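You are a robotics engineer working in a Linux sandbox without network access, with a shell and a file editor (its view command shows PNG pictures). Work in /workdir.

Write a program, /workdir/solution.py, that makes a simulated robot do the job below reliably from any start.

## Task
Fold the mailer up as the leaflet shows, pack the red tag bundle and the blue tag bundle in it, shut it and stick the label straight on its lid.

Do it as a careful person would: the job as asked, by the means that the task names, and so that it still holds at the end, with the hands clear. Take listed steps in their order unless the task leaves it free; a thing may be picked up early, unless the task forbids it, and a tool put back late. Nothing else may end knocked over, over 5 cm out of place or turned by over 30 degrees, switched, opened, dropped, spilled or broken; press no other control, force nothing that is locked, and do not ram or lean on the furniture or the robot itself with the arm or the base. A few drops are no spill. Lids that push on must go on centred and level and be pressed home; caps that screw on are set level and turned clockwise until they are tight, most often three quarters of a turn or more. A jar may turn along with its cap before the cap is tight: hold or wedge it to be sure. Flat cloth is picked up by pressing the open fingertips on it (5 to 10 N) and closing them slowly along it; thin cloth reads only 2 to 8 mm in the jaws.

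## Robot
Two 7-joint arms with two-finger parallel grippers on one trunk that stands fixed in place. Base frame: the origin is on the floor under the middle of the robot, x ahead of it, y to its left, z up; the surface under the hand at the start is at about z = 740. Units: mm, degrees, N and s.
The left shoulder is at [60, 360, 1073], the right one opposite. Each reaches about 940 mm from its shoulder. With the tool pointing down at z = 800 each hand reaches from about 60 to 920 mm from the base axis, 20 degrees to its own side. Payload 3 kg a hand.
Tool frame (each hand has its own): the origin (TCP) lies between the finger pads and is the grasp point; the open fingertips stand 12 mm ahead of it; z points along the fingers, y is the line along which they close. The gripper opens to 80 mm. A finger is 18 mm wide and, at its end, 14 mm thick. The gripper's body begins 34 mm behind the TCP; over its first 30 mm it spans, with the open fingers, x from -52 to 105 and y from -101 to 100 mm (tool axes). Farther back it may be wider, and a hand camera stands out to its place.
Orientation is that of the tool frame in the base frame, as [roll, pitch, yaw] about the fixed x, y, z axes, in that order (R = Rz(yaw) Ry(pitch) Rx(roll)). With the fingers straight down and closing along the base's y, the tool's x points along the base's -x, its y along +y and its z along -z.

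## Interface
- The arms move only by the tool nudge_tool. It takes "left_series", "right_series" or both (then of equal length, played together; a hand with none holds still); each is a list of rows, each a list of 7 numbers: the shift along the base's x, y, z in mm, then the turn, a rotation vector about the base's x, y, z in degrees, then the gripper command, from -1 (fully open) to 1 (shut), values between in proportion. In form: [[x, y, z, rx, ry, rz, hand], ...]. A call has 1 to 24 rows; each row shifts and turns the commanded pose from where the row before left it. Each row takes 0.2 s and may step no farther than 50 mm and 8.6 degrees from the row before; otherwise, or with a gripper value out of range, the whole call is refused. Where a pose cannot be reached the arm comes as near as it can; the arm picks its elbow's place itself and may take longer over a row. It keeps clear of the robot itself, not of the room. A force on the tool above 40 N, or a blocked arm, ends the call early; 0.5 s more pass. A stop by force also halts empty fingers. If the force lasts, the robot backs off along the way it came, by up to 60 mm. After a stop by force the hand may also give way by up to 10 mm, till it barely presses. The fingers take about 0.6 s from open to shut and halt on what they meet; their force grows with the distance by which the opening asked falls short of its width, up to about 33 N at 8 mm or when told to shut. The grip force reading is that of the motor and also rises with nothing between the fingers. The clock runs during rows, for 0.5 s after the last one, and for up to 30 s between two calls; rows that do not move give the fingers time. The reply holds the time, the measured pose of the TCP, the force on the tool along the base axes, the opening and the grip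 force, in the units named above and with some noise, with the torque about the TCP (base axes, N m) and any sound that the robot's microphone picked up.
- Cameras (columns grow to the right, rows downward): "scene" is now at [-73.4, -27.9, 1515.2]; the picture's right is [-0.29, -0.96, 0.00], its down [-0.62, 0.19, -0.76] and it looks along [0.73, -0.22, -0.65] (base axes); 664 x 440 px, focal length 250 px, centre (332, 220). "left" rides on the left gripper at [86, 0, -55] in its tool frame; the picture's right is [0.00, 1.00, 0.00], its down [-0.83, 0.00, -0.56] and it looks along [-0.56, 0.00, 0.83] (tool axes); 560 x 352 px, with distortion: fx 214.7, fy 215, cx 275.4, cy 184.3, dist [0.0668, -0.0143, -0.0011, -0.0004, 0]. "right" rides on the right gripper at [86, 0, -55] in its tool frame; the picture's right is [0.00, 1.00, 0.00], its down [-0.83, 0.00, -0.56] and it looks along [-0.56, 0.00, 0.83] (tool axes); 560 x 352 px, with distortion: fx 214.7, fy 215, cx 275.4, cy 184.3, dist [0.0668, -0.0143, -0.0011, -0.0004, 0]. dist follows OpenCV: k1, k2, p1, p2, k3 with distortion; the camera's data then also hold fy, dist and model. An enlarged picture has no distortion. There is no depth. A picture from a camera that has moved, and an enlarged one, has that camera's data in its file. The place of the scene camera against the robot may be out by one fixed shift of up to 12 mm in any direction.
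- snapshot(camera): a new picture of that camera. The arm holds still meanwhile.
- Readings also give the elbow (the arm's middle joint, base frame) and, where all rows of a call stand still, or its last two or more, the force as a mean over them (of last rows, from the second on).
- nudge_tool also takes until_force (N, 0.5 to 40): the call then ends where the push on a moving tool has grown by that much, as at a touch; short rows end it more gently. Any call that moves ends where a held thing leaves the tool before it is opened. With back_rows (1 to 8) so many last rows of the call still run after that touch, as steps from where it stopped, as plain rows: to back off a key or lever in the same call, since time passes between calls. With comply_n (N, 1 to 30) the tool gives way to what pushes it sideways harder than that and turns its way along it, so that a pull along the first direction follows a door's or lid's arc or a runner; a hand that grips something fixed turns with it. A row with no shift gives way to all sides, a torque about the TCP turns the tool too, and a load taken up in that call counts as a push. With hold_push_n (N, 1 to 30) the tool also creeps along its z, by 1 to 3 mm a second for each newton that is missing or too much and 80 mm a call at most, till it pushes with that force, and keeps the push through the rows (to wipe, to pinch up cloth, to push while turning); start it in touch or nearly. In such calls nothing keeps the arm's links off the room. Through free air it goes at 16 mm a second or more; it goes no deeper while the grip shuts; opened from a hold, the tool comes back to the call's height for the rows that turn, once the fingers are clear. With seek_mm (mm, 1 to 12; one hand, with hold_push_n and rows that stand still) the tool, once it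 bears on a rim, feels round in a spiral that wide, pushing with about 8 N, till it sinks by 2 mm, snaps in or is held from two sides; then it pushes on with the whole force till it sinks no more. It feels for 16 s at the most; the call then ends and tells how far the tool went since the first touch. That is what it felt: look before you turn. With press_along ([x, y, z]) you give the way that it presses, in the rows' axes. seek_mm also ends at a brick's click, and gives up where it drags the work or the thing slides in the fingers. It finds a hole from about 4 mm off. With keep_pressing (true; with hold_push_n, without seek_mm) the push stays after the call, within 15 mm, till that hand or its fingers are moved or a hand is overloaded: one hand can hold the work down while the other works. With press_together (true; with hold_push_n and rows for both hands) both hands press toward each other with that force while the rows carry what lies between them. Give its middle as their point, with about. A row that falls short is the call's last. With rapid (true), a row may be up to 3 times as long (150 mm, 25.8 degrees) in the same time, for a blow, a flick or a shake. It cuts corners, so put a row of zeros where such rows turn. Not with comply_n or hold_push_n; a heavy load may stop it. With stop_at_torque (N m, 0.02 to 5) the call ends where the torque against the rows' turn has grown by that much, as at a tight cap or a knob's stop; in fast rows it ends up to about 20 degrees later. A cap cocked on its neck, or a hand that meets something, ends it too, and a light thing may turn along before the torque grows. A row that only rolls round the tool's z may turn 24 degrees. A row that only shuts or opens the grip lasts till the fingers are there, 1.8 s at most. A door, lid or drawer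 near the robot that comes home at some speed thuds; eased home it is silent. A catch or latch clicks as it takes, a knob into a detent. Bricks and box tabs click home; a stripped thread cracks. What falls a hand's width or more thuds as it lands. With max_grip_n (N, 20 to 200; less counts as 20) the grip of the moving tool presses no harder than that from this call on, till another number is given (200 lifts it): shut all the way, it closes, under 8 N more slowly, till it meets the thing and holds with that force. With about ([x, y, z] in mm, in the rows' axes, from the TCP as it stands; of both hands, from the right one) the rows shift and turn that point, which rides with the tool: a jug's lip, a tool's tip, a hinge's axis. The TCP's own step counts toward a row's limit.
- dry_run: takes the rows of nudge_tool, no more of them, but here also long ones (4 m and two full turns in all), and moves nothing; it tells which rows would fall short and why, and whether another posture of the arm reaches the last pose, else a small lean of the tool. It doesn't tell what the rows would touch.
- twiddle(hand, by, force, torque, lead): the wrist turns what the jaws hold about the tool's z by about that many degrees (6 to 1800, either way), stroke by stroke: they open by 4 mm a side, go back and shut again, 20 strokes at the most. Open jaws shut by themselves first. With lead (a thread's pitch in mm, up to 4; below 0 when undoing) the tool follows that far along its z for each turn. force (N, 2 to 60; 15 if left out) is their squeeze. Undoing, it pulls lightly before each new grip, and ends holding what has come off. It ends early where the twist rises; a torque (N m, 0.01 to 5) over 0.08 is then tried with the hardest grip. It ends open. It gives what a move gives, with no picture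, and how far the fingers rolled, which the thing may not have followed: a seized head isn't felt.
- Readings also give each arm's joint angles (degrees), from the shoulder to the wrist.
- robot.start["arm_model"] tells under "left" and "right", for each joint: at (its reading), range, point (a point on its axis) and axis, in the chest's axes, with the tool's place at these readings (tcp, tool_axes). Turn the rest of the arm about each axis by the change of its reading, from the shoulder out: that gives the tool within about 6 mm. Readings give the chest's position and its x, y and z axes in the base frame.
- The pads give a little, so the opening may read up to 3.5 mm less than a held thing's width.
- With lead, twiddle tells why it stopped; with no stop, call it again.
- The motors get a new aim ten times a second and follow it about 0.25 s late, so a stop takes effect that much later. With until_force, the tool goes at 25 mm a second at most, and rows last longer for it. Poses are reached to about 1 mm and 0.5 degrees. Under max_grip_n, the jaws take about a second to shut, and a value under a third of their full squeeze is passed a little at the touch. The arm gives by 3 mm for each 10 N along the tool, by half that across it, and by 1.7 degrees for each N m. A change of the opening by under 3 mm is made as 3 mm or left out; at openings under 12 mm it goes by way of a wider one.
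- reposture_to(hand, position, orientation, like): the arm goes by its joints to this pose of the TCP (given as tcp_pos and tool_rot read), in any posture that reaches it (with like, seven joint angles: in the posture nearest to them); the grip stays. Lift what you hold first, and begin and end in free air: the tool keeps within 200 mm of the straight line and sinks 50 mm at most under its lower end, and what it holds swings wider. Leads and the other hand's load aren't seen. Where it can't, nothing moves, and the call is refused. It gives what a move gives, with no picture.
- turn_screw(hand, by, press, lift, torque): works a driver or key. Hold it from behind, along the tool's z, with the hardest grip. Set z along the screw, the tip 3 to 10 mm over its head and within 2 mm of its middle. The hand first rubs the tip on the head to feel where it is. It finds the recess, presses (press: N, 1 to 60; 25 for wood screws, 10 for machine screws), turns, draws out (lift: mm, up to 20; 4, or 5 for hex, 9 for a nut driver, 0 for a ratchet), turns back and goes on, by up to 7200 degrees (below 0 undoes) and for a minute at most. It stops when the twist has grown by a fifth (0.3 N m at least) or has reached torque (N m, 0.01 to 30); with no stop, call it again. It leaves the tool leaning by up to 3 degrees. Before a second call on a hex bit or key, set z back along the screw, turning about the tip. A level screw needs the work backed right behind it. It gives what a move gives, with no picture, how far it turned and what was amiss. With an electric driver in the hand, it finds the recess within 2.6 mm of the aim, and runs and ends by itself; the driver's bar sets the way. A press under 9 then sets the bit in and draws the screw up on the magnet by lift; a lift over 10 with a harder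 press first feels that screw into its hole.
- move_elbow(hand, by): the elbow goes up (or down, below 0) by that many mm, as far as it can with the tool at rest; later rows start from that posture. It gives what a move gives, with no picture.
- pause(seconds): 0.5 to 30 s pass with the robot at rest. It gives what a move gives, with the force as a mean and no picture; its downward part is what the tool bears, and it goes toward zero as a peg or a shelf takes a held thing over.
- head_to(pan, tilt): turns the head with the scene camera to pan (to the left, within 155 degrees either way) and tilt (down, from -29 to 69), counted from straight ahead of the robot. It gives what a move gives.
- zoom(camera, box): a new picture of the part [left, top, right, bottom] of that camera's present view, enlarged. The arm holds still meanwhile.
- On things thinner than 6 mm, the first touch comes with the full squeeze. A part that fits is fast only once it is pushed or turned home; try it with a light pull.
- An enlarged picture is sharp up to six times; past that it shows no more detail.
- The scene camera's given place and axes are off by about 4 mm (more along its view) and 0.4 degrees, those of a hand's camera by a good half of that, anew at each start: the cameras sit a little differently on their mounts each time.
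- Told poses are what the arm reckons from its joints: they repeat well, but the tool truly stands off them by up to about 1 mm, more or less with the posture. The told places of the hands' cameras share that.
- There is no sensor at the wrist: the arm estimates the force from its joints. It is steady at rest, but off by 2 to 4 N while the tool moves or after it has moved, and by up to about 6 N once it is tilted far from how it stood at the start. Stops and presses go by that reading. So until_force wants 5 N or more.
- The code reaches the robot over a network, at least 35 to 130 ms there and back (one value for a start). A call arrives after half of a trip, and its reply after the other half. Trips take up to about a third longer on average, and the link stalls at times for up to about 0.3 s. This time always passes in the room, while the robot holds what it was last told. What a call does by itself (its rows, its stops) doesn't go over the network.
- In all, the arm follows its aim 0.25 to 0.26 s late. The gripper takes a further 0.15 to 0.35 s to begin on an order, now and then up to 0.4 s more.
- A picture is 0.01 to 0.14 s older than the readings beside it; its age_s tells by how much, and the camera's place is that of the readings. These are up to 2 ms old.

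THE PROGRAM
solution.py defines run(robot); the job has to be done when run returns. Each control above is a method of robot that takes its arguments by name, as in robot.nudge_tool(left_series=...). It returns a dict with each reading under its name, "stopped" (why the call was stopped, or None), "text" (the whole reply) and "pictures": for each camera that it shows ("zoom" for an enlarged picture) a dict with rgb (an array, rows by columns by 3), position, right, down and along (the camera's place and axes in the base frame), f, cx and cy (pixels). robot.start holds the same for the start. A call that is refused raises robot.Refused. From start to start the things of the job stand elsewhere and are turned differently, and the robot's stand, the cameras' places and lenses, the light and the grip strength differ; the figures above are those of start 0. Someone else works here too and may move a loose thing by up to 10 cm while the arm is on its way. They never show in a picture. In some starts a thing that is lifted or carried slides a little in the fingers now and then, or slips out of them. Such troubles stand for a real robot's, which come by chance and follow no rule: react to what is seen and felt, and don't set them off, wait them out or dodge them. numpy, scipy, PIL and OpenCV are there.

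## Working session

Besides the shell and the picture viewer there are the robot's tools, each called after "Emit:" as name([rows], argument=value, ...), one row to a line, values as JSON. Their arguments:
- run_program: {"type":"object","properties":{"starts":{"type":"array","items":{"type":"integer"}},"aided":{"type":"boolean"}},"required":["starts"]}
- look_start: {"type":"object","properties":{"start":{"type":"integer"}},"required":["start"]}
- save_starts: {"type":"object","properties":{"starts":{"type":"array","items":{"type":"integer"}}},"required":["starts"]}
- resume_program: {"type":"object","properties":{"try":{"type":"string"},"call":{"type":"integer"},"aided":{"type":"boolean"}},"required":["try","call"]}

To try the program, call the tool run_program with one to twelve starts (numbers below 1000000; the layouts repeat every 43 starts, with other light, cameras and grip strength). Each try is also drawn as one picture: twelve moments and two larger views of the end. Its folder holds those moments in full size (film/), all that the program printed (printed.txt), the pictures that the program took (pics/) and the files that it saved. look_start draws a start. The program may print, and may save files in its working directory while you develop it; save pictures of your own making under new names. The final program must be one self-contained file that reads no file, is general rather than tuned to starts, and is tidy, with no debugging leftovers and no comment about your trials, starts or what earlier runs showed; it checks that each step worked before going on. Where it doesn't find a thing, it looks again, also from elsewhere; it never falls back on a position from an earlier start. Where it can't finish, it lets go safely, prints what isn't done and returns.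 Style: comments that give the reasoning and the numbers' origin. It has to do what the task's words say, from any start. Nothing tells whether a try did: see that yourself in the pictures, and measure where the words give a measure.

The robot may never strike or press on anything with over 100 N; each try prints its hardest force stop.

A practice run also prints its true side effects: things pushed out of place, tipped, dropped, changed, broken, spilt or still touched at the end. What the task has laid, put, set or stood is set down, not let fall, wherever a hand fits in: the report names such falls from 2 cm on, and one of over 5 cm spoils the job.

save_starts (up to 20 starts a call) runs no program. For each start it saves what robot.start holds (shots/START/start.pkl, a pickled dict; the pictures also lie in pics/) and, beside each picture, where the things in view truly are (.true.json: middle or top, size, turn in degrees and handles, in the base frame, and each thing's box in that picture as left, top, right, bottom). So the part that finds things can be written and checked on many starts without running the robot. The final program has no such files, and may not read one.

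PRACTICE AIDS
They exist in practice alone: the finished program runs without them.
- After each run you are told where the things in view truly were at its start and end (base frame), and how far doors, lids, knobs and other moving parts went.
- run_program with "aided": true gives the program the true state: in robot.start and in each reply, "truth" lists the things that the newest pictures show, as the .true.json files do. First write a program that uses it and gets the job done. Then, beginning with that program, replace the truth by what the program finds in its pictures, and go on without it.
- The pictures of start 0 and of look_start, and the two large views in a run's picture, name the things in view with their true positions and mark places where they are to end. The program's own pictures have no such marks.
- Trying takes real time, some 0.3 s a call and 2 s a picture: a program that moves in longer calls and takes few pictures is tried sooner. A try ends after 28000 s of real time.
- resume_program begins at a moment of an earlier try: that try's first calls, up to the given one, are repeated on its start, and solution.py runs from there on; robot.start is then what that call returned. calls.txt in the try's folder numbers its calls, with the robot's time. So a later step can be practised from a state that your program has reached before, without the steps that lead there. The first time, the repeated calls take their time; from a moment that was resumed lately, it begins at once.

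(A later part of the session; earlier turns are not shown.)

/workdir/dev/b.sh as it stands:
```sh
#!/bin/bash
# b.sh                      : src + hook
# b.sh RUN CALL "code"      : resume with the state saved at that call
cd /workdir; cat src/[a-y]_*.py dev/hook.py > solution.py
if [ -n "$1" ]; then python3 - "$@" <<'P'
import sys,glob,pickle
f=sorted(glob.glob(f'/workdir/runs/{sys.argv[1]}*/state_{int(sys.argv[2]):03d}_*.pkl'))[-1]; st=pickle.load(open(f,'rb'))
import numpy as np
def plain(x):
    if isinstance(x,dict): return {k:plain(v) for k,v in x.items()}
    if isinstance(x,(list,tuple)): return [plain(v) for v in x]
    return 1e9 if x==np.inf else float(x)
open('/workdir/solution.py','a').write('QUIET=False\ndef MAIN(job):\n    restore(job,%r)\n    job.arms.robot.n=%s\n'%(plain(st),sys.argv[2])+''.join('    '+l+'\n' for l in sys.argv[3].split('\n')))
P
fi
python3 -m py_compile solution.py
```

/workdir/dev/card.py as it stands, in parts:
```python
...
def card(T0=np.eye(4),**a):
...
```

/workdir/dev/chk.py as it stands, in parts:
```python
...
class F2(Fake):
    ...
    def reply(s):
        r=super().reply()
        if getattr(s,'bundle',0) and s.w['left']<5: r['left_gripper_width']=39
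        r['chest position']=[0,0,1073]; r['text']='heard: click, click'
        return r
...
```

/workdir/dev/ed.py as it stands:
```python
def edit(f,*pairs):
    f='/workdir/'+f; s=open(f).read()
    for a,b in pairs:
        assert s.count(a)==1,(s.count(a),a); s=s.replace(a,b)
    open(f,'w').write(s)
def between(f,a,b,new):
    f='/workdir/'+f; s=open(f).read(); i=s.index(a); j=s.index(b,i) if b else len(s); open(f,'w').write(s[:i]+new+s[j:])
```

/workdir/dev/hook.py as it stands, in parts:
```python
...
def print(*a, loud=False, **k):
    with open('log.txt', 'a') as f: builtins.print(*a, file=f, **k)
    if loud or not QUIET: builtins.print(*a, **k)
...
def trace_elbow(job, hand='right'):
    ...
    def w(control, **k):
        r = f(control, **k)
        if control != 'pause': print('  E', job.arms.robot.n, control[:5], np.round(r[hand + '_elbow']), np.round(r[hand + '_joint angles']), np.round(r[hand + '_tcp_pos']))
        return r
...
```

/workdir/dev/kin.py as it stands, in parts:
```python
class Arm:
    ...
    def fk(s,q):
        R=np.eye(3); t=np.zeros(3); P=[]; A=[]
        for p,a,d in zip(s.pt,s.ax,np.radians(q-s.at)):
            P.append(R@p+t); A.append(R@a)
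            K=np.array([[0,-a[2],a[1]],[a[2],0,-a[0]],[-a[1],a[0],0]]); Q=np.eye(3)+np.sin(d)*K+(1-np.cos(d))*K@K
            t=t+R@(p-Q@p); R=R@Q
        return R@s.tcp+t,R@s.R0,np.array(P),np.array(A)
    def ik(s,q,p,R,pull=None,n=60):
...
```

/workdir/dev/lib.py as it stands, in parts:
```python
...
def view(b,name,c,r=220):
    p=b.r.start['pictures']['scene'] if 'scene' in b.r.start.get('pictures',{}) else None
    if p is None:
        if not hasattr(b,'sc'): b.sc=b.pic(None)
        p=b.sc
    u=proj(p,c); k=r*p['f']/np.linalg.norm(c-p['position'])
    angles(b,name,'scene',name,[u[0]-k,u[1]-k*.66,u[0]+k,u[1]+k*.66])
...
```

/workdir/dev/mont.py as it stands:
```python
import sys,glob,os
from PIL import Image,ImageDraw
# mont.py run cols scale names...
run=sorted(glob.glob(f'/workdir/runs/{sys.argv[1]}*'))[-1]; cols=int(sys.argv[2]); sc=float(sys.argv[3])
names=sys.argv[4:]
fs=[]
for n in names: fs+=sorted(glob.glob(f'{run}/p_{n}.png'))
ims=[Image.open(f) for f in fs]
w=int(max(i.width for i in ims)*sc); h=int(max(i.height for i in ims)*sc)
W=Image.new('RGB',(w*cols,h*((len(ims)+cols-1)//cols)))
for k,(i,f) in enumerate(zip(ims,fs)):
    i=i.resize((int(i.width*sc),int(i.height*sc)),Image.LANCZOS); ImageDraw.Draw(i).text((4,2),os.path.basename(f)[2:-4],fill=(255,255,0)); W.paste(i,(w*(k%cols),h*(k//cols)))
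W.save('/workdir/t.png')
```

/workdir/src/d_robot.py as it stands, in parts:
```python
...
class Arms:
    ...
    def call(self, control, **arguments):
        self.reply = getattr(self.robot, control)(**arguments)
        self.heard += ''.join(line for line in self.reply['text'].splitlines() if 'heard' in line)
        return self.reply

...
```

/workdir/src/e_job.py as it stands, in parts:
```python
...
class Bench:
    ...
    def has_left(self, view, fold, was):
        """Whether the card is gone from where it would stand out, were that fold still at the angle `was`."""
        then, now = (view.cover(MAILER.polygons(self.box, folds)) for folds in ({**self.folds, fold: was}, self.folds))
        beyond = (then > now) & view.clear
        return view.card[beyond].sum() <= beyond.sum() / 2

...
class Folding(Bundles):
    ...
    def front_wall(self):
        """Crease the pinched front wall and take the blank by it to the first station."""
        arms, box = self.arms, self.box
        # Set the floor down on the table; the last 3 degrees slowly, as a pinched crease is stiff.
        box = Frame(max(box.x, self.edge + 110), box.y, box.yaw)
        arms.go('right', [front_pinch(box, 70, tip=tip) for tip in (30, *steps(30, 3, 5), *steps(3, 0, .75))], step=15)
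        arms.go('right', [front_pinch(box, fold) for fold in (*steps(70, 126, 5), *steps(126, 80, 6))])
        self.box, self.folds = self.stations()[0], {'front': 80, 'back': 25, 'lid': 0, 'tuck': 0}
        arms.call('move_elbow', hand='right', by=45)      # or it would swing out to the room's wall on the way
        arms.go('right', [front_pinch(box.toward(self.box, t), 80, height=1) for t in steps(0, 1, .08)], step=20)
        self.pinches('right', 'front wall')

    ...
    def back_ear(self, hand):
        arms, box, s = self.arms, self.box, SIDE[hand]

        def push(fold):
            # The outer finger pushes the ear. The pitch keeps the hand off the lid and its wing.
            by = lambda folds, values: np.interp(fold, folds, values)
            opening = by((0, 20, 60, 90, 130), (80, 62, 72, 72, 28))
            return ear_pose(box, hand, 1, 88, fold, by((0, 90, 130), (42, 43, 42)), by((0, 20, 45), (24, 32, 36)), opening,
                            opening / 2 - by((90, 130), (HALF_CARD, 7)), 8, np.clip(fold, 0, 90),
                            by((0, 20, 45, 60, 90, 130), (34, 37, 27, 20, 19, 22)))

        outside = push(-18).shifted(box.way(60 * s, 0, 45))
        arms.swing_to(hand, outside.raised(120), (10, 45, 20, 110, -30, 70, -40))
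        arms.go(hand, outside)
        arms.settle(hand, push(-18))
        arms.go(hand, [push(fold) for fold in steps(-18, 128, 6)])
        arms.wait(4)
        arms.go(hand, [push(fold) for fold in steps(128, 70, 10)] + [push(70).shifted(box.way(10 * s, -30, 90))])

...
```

Emit:
resume_program(try="runs/141_start8", call=84, aided=true)

```text
start 8: the program ran to its end; ended at 154 s after 6 calls; force stops 0; side effects: order box front is still touched; picture: runs/142_start8/film.png
truly, at the start (base frame, mm): mailer middle [511.0, -70.0, 741.0], turned -59.0 degrees; red tag bundle middle [380.0, 292.0, 748.0], turned 126.0 degrees; mailer inside top [514.0, -68.0, 743.0], turned -59.0 degrees; blue tag bundle middle [573.0, 160.0, 748.0], turned -167.0 degrees; label middle [498.0, -342.0, 815.0], turned -102.0 degrees; mailer right front ear middle [497.0, -204.0, 741.0], turned to -0.0 degrees (shut 90.0, open 0.0); mailer right outer wall middle [571.0, -170.0, 741.0], turned to -0.0 degrees (shut 90.0, open 0.0); label feeder middle [538.0, -351.0, 777.0], turned -102.0 degrees; mailer right wall top middle [587.0, -197.0, 741.0], turned to 0.0 degrees (shut 90.0, open 0.0); mailer front wall middle [440.0, -112.0, 741.0], turned to 0.0 degrees (shut 90.0, open 0.0); mailer right inner wall middle [603.0, -224.0, 741.0], turned to 0.0 degrees (shut 90.0, open 0.0); mailer left lid wing middle [601.0, 98.0, 741.0], turned to 0.0 degrees (shut 90.0, open 0.0); mailer right back ear middle [636.0, -121.0, 741.0], turned to 0.0 degrees (shut 90.0, open 0.0); mailer left back ear middle [525.0, 65.0, 741.0], turned to 0.0 degrees (shut 90.0, open 0.0); mailer back wall middle [582.0, -27.0, 741.0], turned to -0.0 degrees (shut 90.0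, open 0.0); mailer left inner wall middle [418.0, 85.0, 741.0], turned to 0.0 degrees (shut 90.0, open 0.0)
truly, at the end (base frame, mm): mailer middle [492.0, -1.0, 742.0], turned -22.0 degrees; red tag bundle middle [656.0, 341.0, 748.0], turned 180.0 degrees; mailer inside top [494.0, 3.0, 743.0], turned -22.0 degrees; blue tag bundle middle [658.0, 421.0, 748.0], turned -180.0 degrees; label middle [498.0, -342.0, 815.0], turned -102.0 degrees; mailer front wall middle [470.0, -56.0, 770.0], turned to 79.4 degrees (shut 90.0, open 0.0); mailer right front ear middle [571.0, -96.0, 768.0], turned to 0.0 degrees (shut 90.0, open 0.0); mailer right outer wall middle [601.0, -45.0, 742.0], turned to 0.4 degrees (shut 90.0, open 0.0); mailer right wall top middle [630.0, -57.0, 742.0], turned to 0.1 degrees (shut 90.0, open 0.0); mailer right inner wall middle [659.0, -69.0, 742.0], turned to 0.0 degrees (shut 90.0, open 0.0); mailer back wall middle [523.0, 74.0, 753.0], turned to 23.4 degrees (shut 90.0, open 0.0); mailer right back ear middle [623.0, 31.0, 752.0], turned to 0.0 degrees (shut 90.0, open 0.0); mailer left front ear middle [370.0, -15.0, 769.0], turned to 0.0 degrees (shut 90.0, open 0.0); mailer left outer wall middle [384.0, 43.0, 742.0], turned to 0.3 degrees (shut 90.0, open 0.0); mailer left wall top middle [354.0, 55.0, 742.0], turned to 0.1 degrees (shut 90.0, open 0.0); mailer left back ear middle [422.0, 113.0, 753.0], turned to -0.1 degrees (shut 90.0, open 0.0)
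truly, parts that move: mailer right front ear turns from 90 (shut) to 0 (open) degrees: -0 at the start, -0 to -0 on the way, 0 at the end; mailer right outer wall turns from 90 (shut) to 0 (open) degrees: -0 at the start, -0 to 0.7 on the way, 0.4 at the end; mailer right wall top turns from 90 (shut) to 0 (open) degrees: 0 at the start, 0 to 0.1 on the way, 0.1 at the end; mailer front wall turns from 90 (shut) to 0 (open) degrees: 0 at the start, 0 to 79.5 on the way, 79.4 at the end; mailer right inner wall turns from 90 (shut) to 0 (open) degrees: 0 at the start, 0 to 0 on the way, 0 at the end; mailer left lid wing turns from 90 (shut) to 0 (open) degrees: 0 at the start, 0 to 0.1 on the way, 0.1 at the end; mailer right back ear turns from 90 (shut) to 0 (open) degrees: 0 at the start, 0 to 0 on the way, 0 at the end; mailer left back ear turns from 90 (shut) to 0 (open) degrees: 0 at the start, -0.1 to 0 on the way, -0.1 at the end
  E 85 nudge [ 349. -355. 1225.] [ -14.   56.   68.  137. -101.   60.   31.] [334.  39. 786.]
  E 86 nudge [ 356. -374. 1211.] [-18.  59.  68. 134. -91.  57.  19.] [342.  39. 788.]
  E 87 move_ [ 330. -339. 1256.] [-11.  48.  61. 134. -85.  46.  19.] [342.  40. 788.]
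   !88 ['stopped in row 13 (right hand): the arm was blocked (forearm on something outside); the commanded pose is now the measur']
  E 88 nudge [ 330. -451. 1233.] [-33.  52.  59. 130. -80.  36. -64.] [485. -62. 790.]
  E 89 move_ [ 314. -397. 1275.] [-22.  41.  48. 132. -68.  24. -68.] [485. -63. 789.]
  E 90 nudge [ 322. -420. 1259.] [-27.  45.  50. 128. -65.  27. -85.] [515. -77. 788.]
90 front_wall elbow (-451, 88)
```

```bash
cd /workdir; python3 - <<'E'
import sys; sys.path.insert(0,'dev')
from ed import *
edit('src/e_job.py',("""        arms.call('move_elbow', hand='right', by=45)      # or it would swing out to the room's wall on the way
""","""        # A low elbow would swing out to the room's wall on the way; 1305 mm is near the top of its circle.
        arms.call('move_elbow', hand='right', by=max(5, 1305 - arms.reply['right_elbow'][2]))
"""))
E
dev/b.sh 141_start8 84 "trace_elbow(job)
go_on(job,'front_wall','roll_side right')"
```

```text
(no output)
```

Emit:
resume_program(try="runs/141_start8", call=84, aided=true)

```text
start 8: the program ran to its end; ended at 305 s after 68 calls; force stops 0; side effects: order box flap is still touched; picture: runs/143_start8/film.png
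truly, at the start (base frame, mm): mailer middle [511.0, -70.0, 741.0], turned -59.0 degrees; red tag bundle middle [380.0, 292.0, 748.0], turned 126.0 degrees; mailer inside top [514.0, -68.0, 743.0], turned -59.0 degrees; blue tag bundle middle [573.0, 160.0, 748.0], turned -167.0 degrees; label middle [498.0, -342.0, 815.0], turned -102.0 degrees; mailer right front ear middle [497.0, -204.0, 741.0], turned to -0.0 degrees (shut 90.0, open 0.0); mailer right outer wall middle [571.0, -170.0, 741.0], turned to -0.0 degrees (shut 90.0, open 0.0); label feeder middle [538.0, -351.0, 777.0], turned -102.0 degrees; mailer right wall top middle [587.0, -197.0, 741.0], turned to 0.0 degrees (shut 90.0, open 0.0); mailer front wall middle [440.0, -112.0, 741.0], turned to 0.0 degrees (shut 90.0, open 0.0); mailer right inner wall middle [603.0, -224.0, 741.0], turned to 0.0 degrees (shut 90.0, open 0.0); mailer left lid wing middle [601.0, 98.0, 741.0], turned to 0.0 degrees (shut 90.0, open 0.0); mailer right back ear middle [636.0, -121.0, 741.0], turned to 0.0 degrees (shut 90.0, open 0.0); mailer left back ear middle [525.0, 65.0, 741.0], turned to 0.0 degrees (shut 90.0, open 0.0); mailer back wall middle [582.0, -27.0, 741.0], turned to -0.0 degrees (shut 90.0, open 0.0); mailer left inner wall middle [418.0, 85.0, 741.0], turned to 0.0 degrees (shut 90.0, open 0.0)
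truly, at the end (base frame, mm): mailer middle [559.0, 79.0, 742.0], turned -62.0 degrees; red tag bundle middle [656.0, 341.0, 748.0], turned 180.0 degrees; mailer inside top [563.0, 81.0, 743.0], turned -62.0 degrees; blue tag bundle middle [658.0, 421.0, 748.0], turned -180.0 degrees; label middle [498.0, -342.0, 815.0], turned -102.0 degrees; mailer right inner wall middle [597.0, 7.0, 771.0], turned to 89.0 degrees (shut 90.0, open 0.0); mailer right outer wall middle [601.0, 1.0, 770.0], turned to 89.5 degrees (shut 90.0, open 0.0); mailer right wall top middle [599.0, 4.0, 799.0], turned to 90.3 degrees (shut 90.0, open 0.0); mailer right front ear middle [572.0, -11.0, 769.0], turned to 89.4 degrees (shut 90.0, open 0.0); mailer right back ear middle [626.0, 18.0, 769.0], turned to 89.5 degrees (shut 90.0, open 0.0); mailer tuck flap middle [601.0, 101.0, 928.0], turned to -1.7 degrees (shut 90.0, open 0.0); mailer right lid wing middle [650.0, 17.0, 852.0], turned to -1.3 degrees (shut 90.0, open 0.0); mailer front wall middle [511.0, 53.0, 770.0], turned to 88.2 degrees (shut 90.0, open 0.0); mailer left lid wing middle [558.0, 189.0, 852.0], turned to 0.1 degrees (shut 90.0, open 0.0); mailer lid middle [604.0, 103.0, 851.0], turned to 3.4 degrees (shut 90.0, open 0.0); mailer back wall middle [607.0, 105.0, 770.0], turned to 89.9 degrees (shut 90.0, open 0.0)
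truly, parts that move: mailer right front ear turns from 90 (shut) to 0 (open) degrees: -0 at the start, -73.1 to 147.7 on the way, 89.4 at the end; mailer right outer wall turns from 90 (shut) to 0 (open) degrees: -0 at the start, -0 to 90.4 on the way, 89.5 at the end; mailer right wall top turns from 90 (shut) to 0 (open) degrees: 0 at the start, -0.1 to 98.3 on the way, 90.3 at the end; mailer front wall turns from 90 (shut) to 0 (open) degrees: 0 at the start, 0 to 161.3 on the way, 88.2 at the end; mailer right inner wall turns from 90 (shut) to 0 (open) degrees: 0 at the start, 0 to 99.6 on the way, 89 at the end; mailer left lid wing turns from 90 (shut) to 0 (open) degrees: 0 at the start, 0 to 0.1 on the way, 0.1 at the end; mailer right back ear turns from 90 (shut) to 0 (open) degrees: 0 at the start, -7.2 to 130 on the way, 89.5 at the end; mailer left back ear turns from 90 (shut) to 0 (open) degrees: 0 at the start, -1.2 to 0 on the way, -1.1 at the end
.  49. -87.] [641. -24. 773.]
  E 123 nudge [ 273. -196. 1258.] [ 38.  41.  -2. 112. -11.   8.  20.] [593.  40. 786.]
  E 124 nudge [ 273. -195. 1257.] [ 39.  41.  -3. 112. -12.   8.  20.] [596.  40. 786.]
  E 126 nudge [ 251. -287. 1328.] [ 13.  25.  21. 125. -11.  15.  -8.] [566.  -7. 876.]
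  E 127 nudge [ 263. -217. 1285.] [ 37.  35.  -6. 117.   6.  28.  89.] [564. -55. 779.]
  E 128 nudge [ 263. -217. 1286.] [ 37.  35.  -6. 117.   6.  28.  89.] [564. -56. 779.]
  E 129 nudge [ 299. -241. 1262.] [ 22.  40.  13. 108. -16.  34.  17.] [574.   2. 780.]
  E 130 nudge [ 291. -229. 1263.] [ 26.  40.  13. 108. -16.  34.  21.] [552.  28. 779.]
  E 132 nudge [ 271. -259. 1301.] [ 20.  32.  15. 110. -13.  40.  15.] [575.  -4. 851.]
  E 133 nudge [ 293. -327. 1299.] [ -2.  33.  31. 105. -22.  47. -78.] [640. -82. 889.]
  134 measure r err 1.1,0.8,-0.2 n271 b0.00 RBE~74 RFE~86 | BW=87 L=4 RBE=74 RFE=83
134 ears r elbow (-445, 120)
  E 135 repos [ 295. -374. 1300.] [-16.  34.  37. 100.  17.  60. -20.] [646. -96. 952.]
  E 136 nudge [ 354. -371. 1214.] [-11.  52.  32.  97.  13.  47. -26.] [648. -96. 782.]
  E 137 nudge [ 353. -361. 1217.] [ -9.  51.  32.  99.  14.  45. -24.] [633. -70. 783.]
  E 138 nudge [ 346. -360. 1230.] [ -9.  49.  33. 100.  15.  46. -23.] [631. -64. 802.]
  E 139 nudge [ 316. -348. 1275.] [-10.  40.  41. 113.  23.  29. -22.] [596.  -2. 858.]
  E 141 nudge [ 327. -371. 1261.] [-13.  42.  35. 103.  17.  48. -24.] [638. -82. 852.]
  E 142 nudge [ 293. -351. 1301.] [-10.  33.  37. 104. -26.  51. -79.] [ 653. -108.  911.]
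  143 measure r err 0.3,0.4,-0.1 n219 b0.00 RO~44 | BW=89 L=4 RBE=84 RFE=83 ROW=43
143 raise_side r
  E 144 nudge [ 307. -383. 1285.] [-16.  37.  35. 108.  17.  42. -26.] [ 656. -124.  875.]
  E 145 nudge [ 335. -383. 1247.] [-14.  45.  33. 106.  15.  36. -28.] [ 656. -124.  805.]
  E 146 nudge [ 276. -235. 1284.] [ 28.  35.   8. 110. -10.  31.  14.] [583.  12. 820.]
  E 147 nudge [ 278. -232. 1280.] [ 28.  36.   8. 109. -10.  31.  15.] [582.  13. 813.]
  E 148 nudge [ 290. -222. 1259.] [ 29.  41.   7. 108. -11.  28.  16.] [580.  17. 778.]
  E 149 nudge [ 295. -226. 1256.] [ 28.  41.   7. 108. -11.  28.  14.] [586.   6. 770.]
  E 150 nudge [ 300. -228. 1252.] [ 26.  42.   8. 105. -10.  33.  13.] [590.  -0. 770.]
   !151 ['heard: click, click']
  E 151 nudge [ 300. -228. 1251.] [ 26.  42.   8. 105. -10.  33.  13.] [589.  -0. 769.]
  E 152 nudge [ 295. -231. 1260.] [ 26.  41.   8. 105. -10.  35.  12.] [589.  -0. 784.]
152 roll_side r
```

```bash
cd /workdir; grep -E '^  E (8[5-9]|9[0-5]|11[6-9]|12[0-3]) |!' runs/143_start8/printed.txt
```

```text
  E 85 nudge [ 349. -355. 1225.] [ -14.   56.   68.  137. -101.   60.   31.] [334.  39. 786.]
  E 86 nudge [ 356. -374. 1211.] [-18.  59.  68. 134. -91.  57.  19.] [342.  39. 788.]
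  E 87 move_ [ 280. -286. 1302.] [  4.  34.  45. 135. -73.  31.  16.] [342.  40. 788.]
  E 88 nudge [ 323. -424. 1255.] [-27.  46.  51. 128. -66.  29. -85.] [516. -76. 789.]
  E 89 repos [ 324. -424. 1255.] [-27.  46.  51. 128. -66.  28. -85.] [516. -76. 789.]
  E 90 nudge [ 323. -424. 1255.] [-27.  46.  51. 128. -66.  28. -85.] [516. -76. 789.]
  E 92 nudge [ 323. -424. 1255.] [-27.  46.  51. 128. -66.  28. -85.] [516. -76. 789.]
  E 93 nudge [ 323. -424. 1255.] [-27.  46.  51. 128. -66.  28. -85.] [516. -76. 789.]
  E 94 nudge [ 316. -388. 1274.] [-21.  42.  54. 131. -62.  38. -79.] [453. -50. 790.]
  E 95 nudge [ 338. -354. 1244.] [-12.  48.  51. 121. -60.  42. -78.] [475.   2. 779.]
  E 116 nudge [ 362. -374. 1195.] [-13.  57.  42. 100. -52.  45. -62.] [640. -83. 755.]
  E 117 nudge [ 358. -377. 1205.] [-14.  55.  44. 101. -51.  46. -63.] [639. -84. 770.]
  E 118 nudge [ 321. -390. 1267.] [-21.  44.  54. 104. -43.  55. -67.] [639. -83. 891.]
  E 120 repos [ 347. -445. 1203.] [-31.  60.  66.  90. -21.  65. -86.] [670. -77. 938.]
  E 121 nudge [ 368. -437. 1150.] [-27.  68.  58.  90. -24.  56. -90.] [669. -76. 818.]
  E 122 nudge [ 378. -410. 1129.] [-21.  71.  55.  91. -26.  49. -87.] [641. -24. 773.]
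  E 123 nudge [ 273. -196. 1258.] [ 38.  41.  -2. 112. -11.   8.  20.] [593.  40. 786.]
   !151 ['heard: click, click']
```

```bash
cd /workdir; cat dev/fake.py | head -70; cat dev/util.py | head -30
```

```text
"""Kinematic stand-in for the robot and clearance models, for offline design."""
import sys; sys.path.insert(0,'/workdir/dev')
from util import start
import numpy as np, math
from scipy.spatial.transform import Rotation as Rot
exec(open('/workdir/dev/kin.py').read())
ST=start(9); ARM={h:Arm(ST['arm_model'][h]) for h in('left','right')}
def spheres(h,q,w):
    p,R,P,A=ARM[h].fk(q); x,y,z=R.T; out=[]
    def seg(a,b,r,name):
        n=max(2,int(np.linalg.norm(b-a)/22)+1)
        out.extend((*(a+(b-a)*t),r,name) for t in np.linspace(0,1,n))
    seg(P[1]-[0,0,333],P[1],75,0); seg(P[1],P[2],68,1); seg(P[3]-A[3]*55,P[3]+A[3]*55,60,2); seg(P[4]-A[4]*384*np.sign(A[4]@(P[4]-P[3])),P[4],62,3)
    seg(P[4]-A[5]*50,P[4]+A[5]*50,52,4); seg(p-z*245,p-z*135,52,5)
    seg(p-z*68-y*72,p-z*68+y*72,38,6); seg(p-z*66-x*25,p-z*66+x*88,27,7)
    for s in(1,-1): seg(p+z*3+s*y*(w/2+7),p-z*30+s*y*(w/2+12),11,8)
    return np.array(out)
PART='base upper elbow fore wrist flange hand cam finger'.split()
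def gap(ql,wl,qr,wr):
    a,b=spheres('left',ql,wl),spheres('right',qr,wr)
    d=np.linalg.norm(a[:,None,:3]-b[None,:,:3],axis=2)-a[:,3,None]-b[None,:,3]; i,j=np.unravel_index(d.argmin(),d.shape)
    return d.min(),PART[int(a[i,4])]+'/'+PART[int(b[j,4])]
def margin(h,q):
    lim=ARM[h].lim; m=np.minimum(q-lim[:,0],lim[:,1]-q); m=np.r_[m,abs(q[5])+5]; return m.min(),m.argmin()+1
import os; VERB=os.environ.get('V')
class Refused(Exception): pass
class Fake:
    Refused=Refused
    def __init__(s,q=None):
        s.q={h:np.array(q[h] if q else ST[h+'_joint angles'],float) for h in ARM}; s.w={h:80. for h in ARM}; s.reset()
        s.start=dict(s.reply(),arm_model=ST['arm_model'],pictures={})
    def reset(s): s.log=dict(gap=(999,''),left=(999,0),right=(999,0),err=0,low=999,wall=999)
    def watch(s):
        L=s.log; L['gap']=min(L['gap'],gap(s.q['left'],s.w['left'],s.q['right'],s.w['right']))
        for h in ARM:
            L[h]=min(L[h],margin(h,s.q[h])); c=spheres(h,s.q[h],s.w[h]); L['wall']=min(L['wall'],(c[:,1]-c[:,3]).min()+570); c=c[(c[:,4]>0)&(c[:,4]<6)]; L['low']=min(L['low'],(c[:,2]-c[:,3]).min()-740)
    def report(s,tag):
        L=s.log; print('%-10s gap %4.0f %-13s L %3.0f@%d R %3.0f@%d low %3.0f wall %3.0f e%.0f'%(tag,*L['gap'],*L['left'],*L['right'],L['low'],L['wall'],L['err']),*[str(s.q[h].round().astype(int).tolist()).replace(' ','') for h in ARM if VERB]) if VERB or L['gap'][0]<60 or min(L['left'][0],L['right'][0])<20 or L['wall']<20 or L['err']>1 or L['low']<15 else 0; s.reset()
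    def reply(s):
        r=dict(stopped=None,text='time_s',truth=[])
        for h in ARM:
            p,R,P,_=ARM[h].fk(s.q[h]); r.update({h+'_tcp_pos':p,h+'_tool_rot':Rot.from_matrix(R).as_euler('xyz',degrees=True),h+'_wrist_force':np.zeros(3),h+'_torque':np.zeros(3),h+'_gripper_width':max(s.w[h],2.8),h+'_gripper_force':0,h+'_joint angles':s.q[h].copy(),h+'_elbow':P[3]})
        return r
    def nudge_tool(s,left_series=None,right_series=None,**kw):
        rows={h:v for h,v in(('left',left_series),('right',right_series)) if v}; cur={h:ARM[h].fk(s.q[h])[:2] for h in rows}
        for k in range(len(next(iter(rows.values())))):
            for h,v in rows.items():
                r=np.array(v[k]); cur[h]=(cur[h][0]+r[:3],Rot.from_rotvec(np.radians(r[3:6])).as_matrix()@cur[h][1]); s.w[h]=40*(1-r[6])
                if abs(r[:6]).max()>0: s.q[h],e=ARM[h].ik(s.q[h],*cur[h]); s.log['err']=max(s.log['err'],e)
            s.watch()
        return s.reply()
    def reposture_to(s,hand,position,orientation,like=None):
        q0=s.q[hand]; like=np.array(like if like is not None else q0,float)
        q,e=ARM[hand].ik(like,np.array(position),Rot.from_euler('xyz',orientation,degrees=True).as_matrix(),pull=like,n=150); s.log['err']=max(s.log['err'],e)
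        for t in np.linspace(0,1,8): s.q[hand]=q0+(q-q0)*t; s.watch()
        return s.reply()
    def pause(s,**k): return s.reply()
    def head_to(s,**k): return s.reply()
import json,pickle,numpy as np,cv2
from PIL import Image
def truth(s):
    T={}
    for c in ['scene','right','left']:
        d=json.load(open(f'/workdir/shots/{s}/pics/000_{c}.true.json'))
        for k,v in d.items():
            if isinstance(v,list):
                for x in v: T[x['name']]=x
    return T
def start(s): return pickle.load(open(f'/workdir/shots/{s}/start.pkl','rb'))
def loadpic(path):
    d=json.load(open(path.replace('.png','.json')))
    for k in('position','right','down','along','dist'):
        if k in d: d[k]=np.array(d[k],float)
    d['rgb']=np.array(Image.open(path).convert('RGB')); return d
def project(p,X):
    d=np.asarray(X,float)-p['position']
    z=d@p['along']; zz=np.where(z>1,z,np.nan); x=d@p['right']/zz; y=d@p['down']/zz
    if p.get('dist') is not None:
        k1,k2,p1,p2,k3=p['dist']; r2=x*x+y*y; r2=np.where(r2<3.2,r2,np.nan); g=1+k1*r2+k2*r2*r2+k3*r2**3
        x,y=x*g+2*p1*x*y+p2*(r2+2*x*x),y*g+p1*(r2+2*y*y)+2*p2*x*y
    return np.stack([p['cx']+p['f']*x,p['cy']+p.get('fy',p['f'])*y],-1)
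def plane(p,o,u,v,w,h):
    J,I=np.meshgrid(np.arange(w),np.arange(h))
    X=np.array(o,float)+J[...,None]*np.array(u,float)+I[...,None]*np.array(v,float)
    uv=np.nan_to_num(project(p,X),nan=-10).astype(np.float32)
    return cv2.remap(p['rgb'],uv[...,0],uv[...,1],cv2.INTER_LINEAR)
```

```bash
cd /workdir; cat > dev/ns.py <<'E'
exec(open('/workdir/dev/fake.py').read())
def family(h,q0):
    A=ARM[h]; p,R,_,_=A.fk(np.array(q0,float)); q=np.array(q0,float)
    for k in range(14):
        _,_,P,_=A.fk(q); print(q.round().astype(int),P[3].round())
        pull=q.copy(); pull[2]-=12*np.sign(q0[2]); q,e=A.ik(q,p,R,pull=pull,n=100)
import sys
family(sys.argv[1],eval(sys.argv[2]))
E
python3 dev/ns.py right "[-31,60,66,90,-21,65,-86]"; echo; python3 dev/ns.py right "[-21,71,55,91,-26,49,-87]" | head -9
```

```text
[-31  60  66  90 -21  65 -86] [ 348. -445. 1202.]
[-30  58  63  90 -17  64 -88] [ 345. -438. 1211.]
[-28  55  61  90 -14  64 -90] [ 343. -430. 1220.]
[-26  53  58  91 -10  63 -92] [ 340. -422. 1229.]
[-25  50  54  91  -6  63 -94] [ 337. -413. 1237.]
[-22  48  51  91  -3  62 -97] [ 334. -403. 1245.]
[-20  46  47  91   1  62 -99] [ 331. -393. 1252.]
[ -17   44   43   91    5   63 -101] [ 328. -382. 1259.]
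[ -14   42   39   91    9   63 -103] [ 324. -371. 1265.]
[ -10   40   34   90   13   63 -106] [ 321. -360. 1269.]
[  -6   39   29   90   17   64 -108] [ 317. -348. 1274.]
[  -2   38   24   90   20   65 -110] [ 314. -337. 1277.]
[   2   37   19   90   24   66 -112] [ 311. -325. 1279.]
[   6   36   13   90   27   67 -114] [ 307. -314. 1281.]

[-21  71  55  91 -26  49 -87] [ 378. -409. 1131.]
[-20  69  53  91 -23  48 -89] [ 377. -403. 1139.]
[-18  68  51  91 -19  48 -91] [ 376. -397. 1146.]
[-17  66  49  92 -16  47 -92] [ 375. -390. 1153.]
[-15  64  47  92 -13  46 -94] [ 374. -383. 1160.]
[-14  63  45  92  -9  46 -96] [ 373. -376. 1166.]
[-12  61  43  92  -6  46 -98] [ 371. -369. 1172.]
[ -10   60   40   92   -2   46 -100] [ 369. -361. 1178.]
[  -8   58   38   92    2   46 -103] [ 367. -352. 1183.]
```

```bash
cd /workdir; python3 - <<'E'
import sys; sys.path.insert(0,'dev')
from ed import *
edit('src/e_job.py',("(10, 45, 20, 110, -30, 70, -40)","(-14, 42, 39, 91, 5, 63, -100)"))
edit('dev/hook.py',("        if control != 'pause': print('  E',","        h = hand if hand != 'any' else k.get('hand') or ('left' if 'left_series' in k else 'right')\n        if control != 'pause': print('  E', h[0],"),
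("np.round(r[hand + '_elbow']), np.round(r[hand + '_joint angles']), np.round(r[hand + '_tcp_pos']))","np.round(r[h + '_elbow']), np.round(r[h + '_joint angles']), np.round(r[h + '_tcp_pos']))"))
E
dev/b.sh 143_start8 117 "global QUIET; QUIET=True
trace_elbow(job,'any')
go_on(job,'ears right')
summary(job)"
```

```text
(no output)
```

Emit:
resume_program(try="runs/143_start8", call=117, aided=true)

```text
start 8: the program ran to its end; ended at 361 s after 51 calls; force stops 0; side effects: order box right front ear is still touched; order box flap is still touched; picture: runs/144_start8/film.png
truly, at the start (base frame, mm): mailer middle [511.0, -70.0, 741.0], turned -59.0 degrees; red tag bundle middle [380.0, 292.0, 748.0], turned 126.0 degrees; mailer inside top [514.0, -68.0, 743.0], turned -59.0 degrees; blue tag bundle middle [573.0, 160.0, 748.0], turned -167.0 degrees; label middle [498.0, -342.0, 815.0], turned -102.0 degrees; mailer right front ear middle [497.0, -204.0, 741.0], turned to -0.0 degrees (shut 90.0, open 0.0); mailer right outer wall middle [571.0, -170.0, 741.0], turned to -0.0 degrees (shut 90.0, open 0.0); label feeder middle [538.0, -351.0, 777.0], turned -102.0 degrees; mailer right wall top middle [587.0, -197.0, 741.0], turned to 0.0 degrees (shut 90.0, open 0.0); mailer front wall middle [440.0, -112.0, 741.0], turned to 0.0 degrees (shut 90.0, open 0.0); mailer right inner wall middle [603.0, -224.0, 741.0], turned to 0.0 degrees (shut 90.0, open 0.0); mailer left lid wing middle [601.0, 98.0, 741.0], turned to 0.0 degrees (shut 90.0, open 0.0); mailer right back ear middle [636.0, -121.0, 741.0], turned to 0.0 degrees (shut 90.0, open 0.0); mailer left back ear middle [525.0, 65.0, 741.0], turned to 0.0 degrees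 (shut 90.0, open 0.0); mailer back wall middle [582.0, -27.0, 741.0], turned to -0.0 degrees (shut 90.0, open 0.0); mailer left inner wall middle [418.0, 85.0, 741.0], turned to 0.0 degrees (shut 90.0, open 0.0)
truly, at the end (base frame, mm): mailer middle [563.0, 80.0, 742.0], turned -62.0 degrees; red tag bundle middle [656.0, 341.0, 748.0], turned 180.0 degrees; mailer inside top [567.0, 82.0, 743.0], turned -62.0 degrees; blue tag bundle middle [658.0, 421.0, 748.0], turned -180.0 degrees; label middle [498.0, -342.0, 815.0], turned -102.0 degrees; mailer right front ear middle [578.0, -11.0, 768.0], turned to 84.4 degrees (shut 90.0, open 0.0); mailer right back ear middle [633.0, 15.0, 768.0], turned to 75.3 degrees (shut 90.0, open 0.0); mailer right outer wall middle [619.0, -23.0, 742.0], turned to 0.4 degrees (shut 90.0, open 0.0); mailer tuck flap middle [602.0, 101.0, 928.0], turned to -3.0 degrees (shut 90.0, open 0.0); mailer right wall top middle [634.0, -51.0, 742.0], turned to -0.1 degrees (shut 90.0, open 0.0); mailer front wall middle [516.0, 54.0, 770.0], turned to 90.4 degrees (shut 90.0, open 0.0); mailer right inner wall middle [649.0, -79.0, 742.0], turned to 0.0 degrees (shut 90.0, open 0.0); mailer left lid wing middle [560.0, 189.0, 851.0], turned to 0.1 degrees (shut 90.0, open 0.0); mailer lid middle [606.0, 103.0, 851.0], turned to 4.3 degrees (shut 90.0, open 0.0); mailer back wall middle [610.0, 105.0, 770.0], turned to 90.5 degrees (shut 90.0, open 0.0); mailer left back ear middle [559.0, 201.0, 769.0], turned to -1.1 degrees (shut 90.0, open 0.0)
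truly, parts that move: mailer right front ear turns from 90 (shut) to 0 (open) degrees: -0 at the start, -73.1 to 149.3 on the way, 84.4 at the end; mailer right outer wall turns from 90 (shut) to 0 (open) degrees: -0 at the start, -0 to 0.9 on the way, 0.4 at the end; mailer right wall top turns from 90 (shut) to 0 (open) degrees: 0 at the start, -0.1 to 0.1 on the way, -0.1 at the end; mailer front wall turns from 90 (shut) to 0 (open) degrees: 0 at the start, 0 to 161.3 on the way, 90.4 at the end; mailer right inner wall turns from 90 (shut) to 0 (open) degrees: 0 at the start, 0 to 0.1 on the way, 0 at the end; mailer left lid wing turns from 90 (shut) to 0 (open) degrees: 0 at the start, 0 to 0.1 on the way, 0.1 at the end; mailer right back ear turns from 90 (shut) to 0 (open) degrees: 0 at the start, -7.2 to 132 on the way, 75.3 at the end; mailer left back ear turns from 90 (shut) to 0 (open) degrees: 0 at the start, -1.2 to 0 on the way, -1.1 at the end
TROUBLE 165 the right wall's tabs do not click into the floor [('go_on', 1709), ('roll_side', 1293)]
left [-49.3  47.1 204.6] [-0.9  0.2  5.5] 2.9 [ 30.   7.  -7. 135.  44.  22. -78.]
right [85.1 -7.9 29.4] [ 0.1  0.1 -2.1] 13.9 [ 26.  43.   8. 104. -10.  34.  12.]
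```

```bash
cd /workdir; cut -c1-170 runs/144_start8/log.txt | head -50
```

```text
  E r 118 nudge [ 321. -390. 1267.] [-21.  44.  54. 104. -43.  55. -67.] [639. -83. 891.]
  119 measure r err 0.8,0.0,-0.2 n255 b0.00  | BW=88 L=3 RFE=-36
  E r 120 repos [ 325. -376. 1263.] [ -15.   43.   41.   91.    8.   63. -102.] [670. -76. 938.]
  E r 121 nudge [ 358. -374. 1205.] [ -12.   54.   37.   90.    5.   53. -106.] [670. -76. 817.]
  E r 122 nudge [ 367. -349. 1184.] [  -7.   58.   37.   92.    4.   46. -104.] [642. -24. 773.]
  E r 123 nudge [ 242. -157. 1253.] [ 52.  42. -13. 111.  23.   9.  -6.] [593.  41. 786.]
  E r 124 nudge [ 242. -156. 1251.] [ 52.  43. -13. 111.  22.   9.  -6.] [596.  42. 785.]
  E r 126 nudge [ 219. -239. 1331.] [ 38.  23.  -2. 124.  19.  16. -30.] [565.  -6. 876.]
  E r 127 nudge [ 222. -157. 1271.] [ 60.  39. -27. 116.  33.  32.  71.] [564. -54. 779.]
  E r 128 nudge [ 222. -157. 1271.] [ 60.  39. -27. 116.  33.  32.  71.] [564. -55. 779.]
  E r 129 nudge [ 254. -178. 1262.] [ 47.  40. -12. 108.  14.  34.  -2.] [573.   2. 779.]
  E r 130 nudge [ 244. -169. 1263.] [ 49.  40. -11. 108.  13.  33.   2.] [552.  28. 779.]
  E r 132 nudge [ 233. -202. 1301.] [ 47.  31. -13. 110.  10.  40.  -0.] [575.  -3. 851.]
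  E r 133 nudge [ 264. -264. 1309.] [ 25.  29.   1. 106.  -1.  45. -92.] [640. -82. 889.]
  134 measure r err 1.3,0.4,-0.2 n272 b0.00 RBE~74 RFE~85 | BW=88 L=4 RBE=75 RFE=84
134 ears r
  E r 135 repos [ 295. -375. 1299.] [-16.  34.  38. 100.  17.  60. -20.] [647. -96. 952.]
  E l 136 nudge [ 151.  323. 1385.] [ 28.   3.  -7. 139.  57.  22. -92.] [566. 165. 960.]
  E r 137 nudge [ 353. -361. 1218.] [ -9.  51.  32.  99.  14.  44. -24.] [634. -70. 782.]
  E l 138 nudge [ 169.  308. 1376.] [ 30.   7.  -7. 135.  44.  22. -78.] [578. 144. 948.]
  E r 139 nudge [ 317. -349. 1275.] [-10.  40.  41. 113.  22.  29. -22.] [596.  -1. 857.]
  E r 141 nudge [ 326. -371. 1262.] [-13.  42.  35. 104.  16.  47. -23.] [637. -81. 853.]
  E r 142 nudge [ 294. -352. 1301.] [-11.  33.  38. 104. -26.  51. -79.] [ 653. -108.  910.]
  143 measure r err 1.4,0.3,-0.2 n295 b0.00 RO~1 | BW=89 L=4 RBE=75 RFE=83
143 raise_side r
  E r 144 nudge [ 308. -383. 1284.] [-16.  37.  35. 108.  16.  42. -25.] [ 658. -123.  875.]
  E r 145 nudge [ 336. -383. 1246.] [-14.  45.  33. 106.  14.  36. -27.] [ 658. -123.  805.]
  E r 146 nudge [ 278. -236. 1282.] [ 27.  36.   9. 109. -10.  31.  14.] [586.  12. 819.]
  E r 147 nudge [ 281. -233. 1278.] [ 27.  37.   8. 108. -11.  32.  14.] [585.  13. 812.]
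  E r 148 nudge [ 293. -224. 1257.] [ 28.  41.   8. 107. -12.  28.  15.] [583.  16. 776.]
  E r 149 nudge [ 296. -227. 1255.] [ 27.  42.   7. 107. -12.  28.  14.] [589.   6. 771.]
  E r 150 nudge [ 302. -230. 1250.] [ 26.  43.   8. 104. -10.  34.  12.] [592.  -0. 769.]
  E r 151 nudge [ 302. -230. 1249.] [ 26.  43.   8. 104. -10.  34.  12.] [592.  -0. 768.]
  E r 152 nudge [ 302. -230. 1250.] [ 26.  43.   8. 104. -10.  33.  12.] [592.  -1. 769.]
  E r 153 nudge [ 301. -230. 1250.] [ 26.  43.   8. 104. -10.  33.  12.] [592.  -0. 769.]
  E r 154 nudge [ 302. -230. 1250.] [ 26.  43.   8. 104. -10.  33.  12.] [592.  -1. 769.]
  E r 155 nudge [ 302. -230. 1250.] [ 26.  43.   8. 104. -10.  34.  12.] [592.  -1. 769.]
  E r 156 nudge [ 302. -230. 1250.] [ 26.  43.   8. 104. -10.  34.  12.] [592.  -1. 769.]
  E r 157 nudge [ 302. -230. 1250.] [ 26.  43.   8. 104. -10.  34.  12.] [592.  -0. 770.]
  E r 158 nudge [ 302. -230. 1250.] [ 26.  43.   8. 104. -10.  33.  12.] [592.  -1. 769.]
  E r 159 nudge [ 302. -230. 1250.] [ 26.  43.   8. 104. -10.  34.  12.] [592.  -1. 769.]
  E r 160 nudge [ 301. -230. 1250.] [ 26.  43.   8. 104. -10.  34.  12.] [592.  -1. 769.]
  E r 161 nudge [ 302. -229. 1250.] [ 26.  43.   8. 104. -10.  33.  12.] [592.  -0. 769.]
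  E r 162 nudge [ 301. -230. 1250.] [ 26.  43.   8. 104. -10.  33.  12.] [592.  -1. 769.]
  E r 163 nudge [ 301. -229. 1250.] [ 26.  43.   8. 104. -10.  34.  12.] [592.  -1. 770.]
  E r 164 nudge [ 302. -229. 1250.] [ 26.  43.   8. 104. -10.  34.  12.] [592.  -1. 769.]
  E r 165 nudge [ 301. -229. 1250.] [ 26.  43.   8. 104. -10.  34.  12.] [592.  -1. 769.]
TROUBLE 165 the right wall's tabs do not click into the floor [('go_on', 1709), ('roll_side', 1293)]
left [-49.3  47.1 204.6] [-0.9  0.2  5.5] 2.9 [ 30.   7.  -7. 135.  44.  22. -78.]
right [85.1 -7.9 29.4] [ 0.1  0.1 -2.1] 13.9 [ 26.  43.   8. 104. -10.  34.  12.]
```

```bash
cd /workdir; python3 - <<'E'
import sys; sys.path.insert(0,'dev')
from ed import *
edit('src/e_job.py',("view.card[beyond].sum() <= beyond.sum() / 2","beyond.sum() > 100 and view.card[beyond].mean() < .5"))
E
dev/b.sh 144_start8 134 "trace(job,('right','scene'),'lr',(1,2,3))
job.lift_flap('right')"
```

```text
(no output)
```

Emit:
resume_program(try="runs/144_start8", call=134, aided=true)

```text
start 8: the program ran to its end; ended at 279 s after 14 calls; force stops 0; side effects: order box flap is still touched; picture: runs/145_start8/film.png
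truly, at the start (base frame, mm): mailer middle [511.0, -70.0, 741.0], turned -59.0 degrees; red tag bundle middle [380.0, 292.0, 748.0], turned 126.0 degrees; mailer inside top [514.0, -68.0, 743.0], turned -59.0 degrees; blue tag bundle middle [573.0, 160.0, 748.0], turned -167.0 degrees; label middle [498.0, -342.0, 815.0], turned -102.0 degrees; mailer right front ear middle [497.0, -204.0, 741.0], turned to -0.0 degrees (shut 90.0, open 0.0); mailer right outer wall middle [571.0, -170.0, 741.0], turned to -0.0 degrees (shut 90.0, open 0.0); label feeder middle [538.0, -351.0, 777.0], turned -102.0 degrees; mailer right wall top middle [587.0, -197.0, 741.0], turned to 0.0 degrees (shut 90.0, open 0.0); mailer front wall middle [440.0, -112.0, 741.0], turned to 0.0 degrees (shut 90.0, open 0.0); mailer right inner wall middle [603.0, -224.0, 741.0], turned to 0.0 degrees (shut 90.0, open 0.0); mailer left lid wing middle [601.0, 98.0, 741.0], turned to 0.0 degrees (shut 90.0, open 0.0); mailer right back ear middle [636.0, -121.0, 741.0], turned to 0.0 degrees (shut 90.0, open 0.0); mailer left back ear middle [525.0, 65.0, 741.0], turned to 0.0 degrees (shut 90.0, open 0.0); mailer back wall middle [582.0, -27.0, 741.0], turned to -0.0 degrees (shut 90.0, open 0.0); mailer left inner wall middle [418.0, 85.0, 741.0], turned to 0.0 degrees (shut 90.0, open 0.0)
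truly, at the end (base frame, mm): mailer middle [560.0, 77.0, 742.0], turned -62.0 degrees; red tag bundle middle [656.0, 341.0, 748.0], turned 180.0 degrees; mailer inside top [563.0, 79.0, 743.0], turned -62.0 degrees; blue tag bundle middle [658.0, 421.0, 748.0], turned -180.0 degrees; label middle [498.0, -342.0, 815.0], turned -102.0 degrees; mailer tuck flap middle [603.0, 100.0, 928.0], turned to -1.1 degrees (shut 90.0, open 0.0); mailer right lid wing middle [653.0, 16.0, 852.0], turned to -1.2 degrees (shut 90.0, open 0.0); mailer left lid wing middle [560.0, 188.0, 852.0], turned to 0.1 degrees (shut 90.0, open 0.0); mailer right inner wall middle [645.0, -82.0, 743.0], turned to 0.0 degrees (shut 90.0, open 0.0); mailer lid middle [606.0, 102.0, 851.0], turned to 5.0 degrees (shut 90.0, open 0.0); mailer right wall top middle [630.0, -54.0, 742.0], turned to -0.1 degrees (shut 90.0, open 0.0); mailer right front ear middle [572.0, -16.0, 771.0], turned to 83.3 degrees (shut 90.0, open 0.0); mailer right back ear middle [631.0, 12.0, 769.0], turned to 75.4 degrees (shut 90.0, open 0.0); mailer right outer wall middle [615.0, -26.0, 742.0], turned to 0.9 degrees (shut 90.0, open 0.0); mailer back wall middle [608.0, 103.0, 770.0], turned to 88.2 degrees (shut 90.0, open 0.0); mailer left back ear middle [557.0, 199.0, 769.0], turned to -1.1 degrees (shut 90.0, open 0.0)
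truly, parts that move: mailer right front ear turns from 90 (shut) to 0 (open) degrees: -0 at the start, -36.5 to 149.3 on the way, 83.3 at the end; mailer right outer wall turns from 90 (shut) to 0 (open) degrees: -0 at the start, -0 to 0.9 on the way, 0.9 at the end; mailer right wall top turns from 90 (shut) to 0 (open) degrees: 0 at the start, -0.1 to 0 on the way, -0.1 at the end; mailer front wall turns from 90 (shut) to 0 (open) degrees: 0 at the start, 0 to 89.7 on the way, 84.9 at the end; mailer right inner wall turns from 90 (shut) to 0 (open) degrees: 0 at the start, 0 to 0.1 on the way, 0 at the end; mailer left lid wing turns from 90 (shut) to 0 (open) degrees: 0 at the start, 0 to 0.1 on the way, 0.1 at the end; mailer right back ear turns from 90 (shut) to 0 (open) degrees: 0 at the start, -1.2 to 132 on the way, 75.4 at the end; mailer left back ear turns from 90 (shut) to 0 (open) degrees: 0 at the start, -1.2 to 0 on the way, -1.1 at the end
  > t01 l [-71.8  52.  220. ] e[ 0.2 -0.1  0.5] F[-1.  -0.2  0. ] w2.9 r [196.4   1.1  42.8] e[0.1 1.1 0.5] F[-0.6 -0.3 -0.7] w75.7 
       BW=84 L=3 RBE=75 RFE=83 @-19.1,4.6,-0.2 t6
  > t02 l [-71.8  52.  219.7] e[ 0.3 -0.   0.2] F[-1.3 -0.3 -0.3] w2.9 r [167.3   0.   42.6] e[0.1 0.  0.3] F[-0.7 -0.5 -0.7] w75.7 
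       BW=84 L=3 RBE=75 RFE=83 @-19.1,4.6,-0.2 t6
  > t03 l [-48.1  53.2 208.1] e[-0.   1.2  6.3] F[-4.5 -1.1 11.6] w2.9 r [160.4   0.6  62.9] e[0.2 0.6 0.5] F[-0.7 -0.9 -1.2] w75.7 
       BW=89 FW=85 L=4 RBE=75 RFE=83 @2.8,5.3,-0.2 t0
```

```bash
cd /workdir; python3 dev/mont.py 145_start8 3 0.75 'p_t0*_r*' 'p_t0*_s*'; grep -c . runs/145_start8/printed.txt
```

```text
6Traceback (most recent call last):
  File "/workdir/dev/mont.py", line 9, in <module>
    w=int(max(i.width for i in ims)*sc); h=int(max(i.height for i in ims)*sc)
          ~~~^^^^^^^^^^^^^^^^^^^^^^
ValueError: max() iterable argument is empty
```

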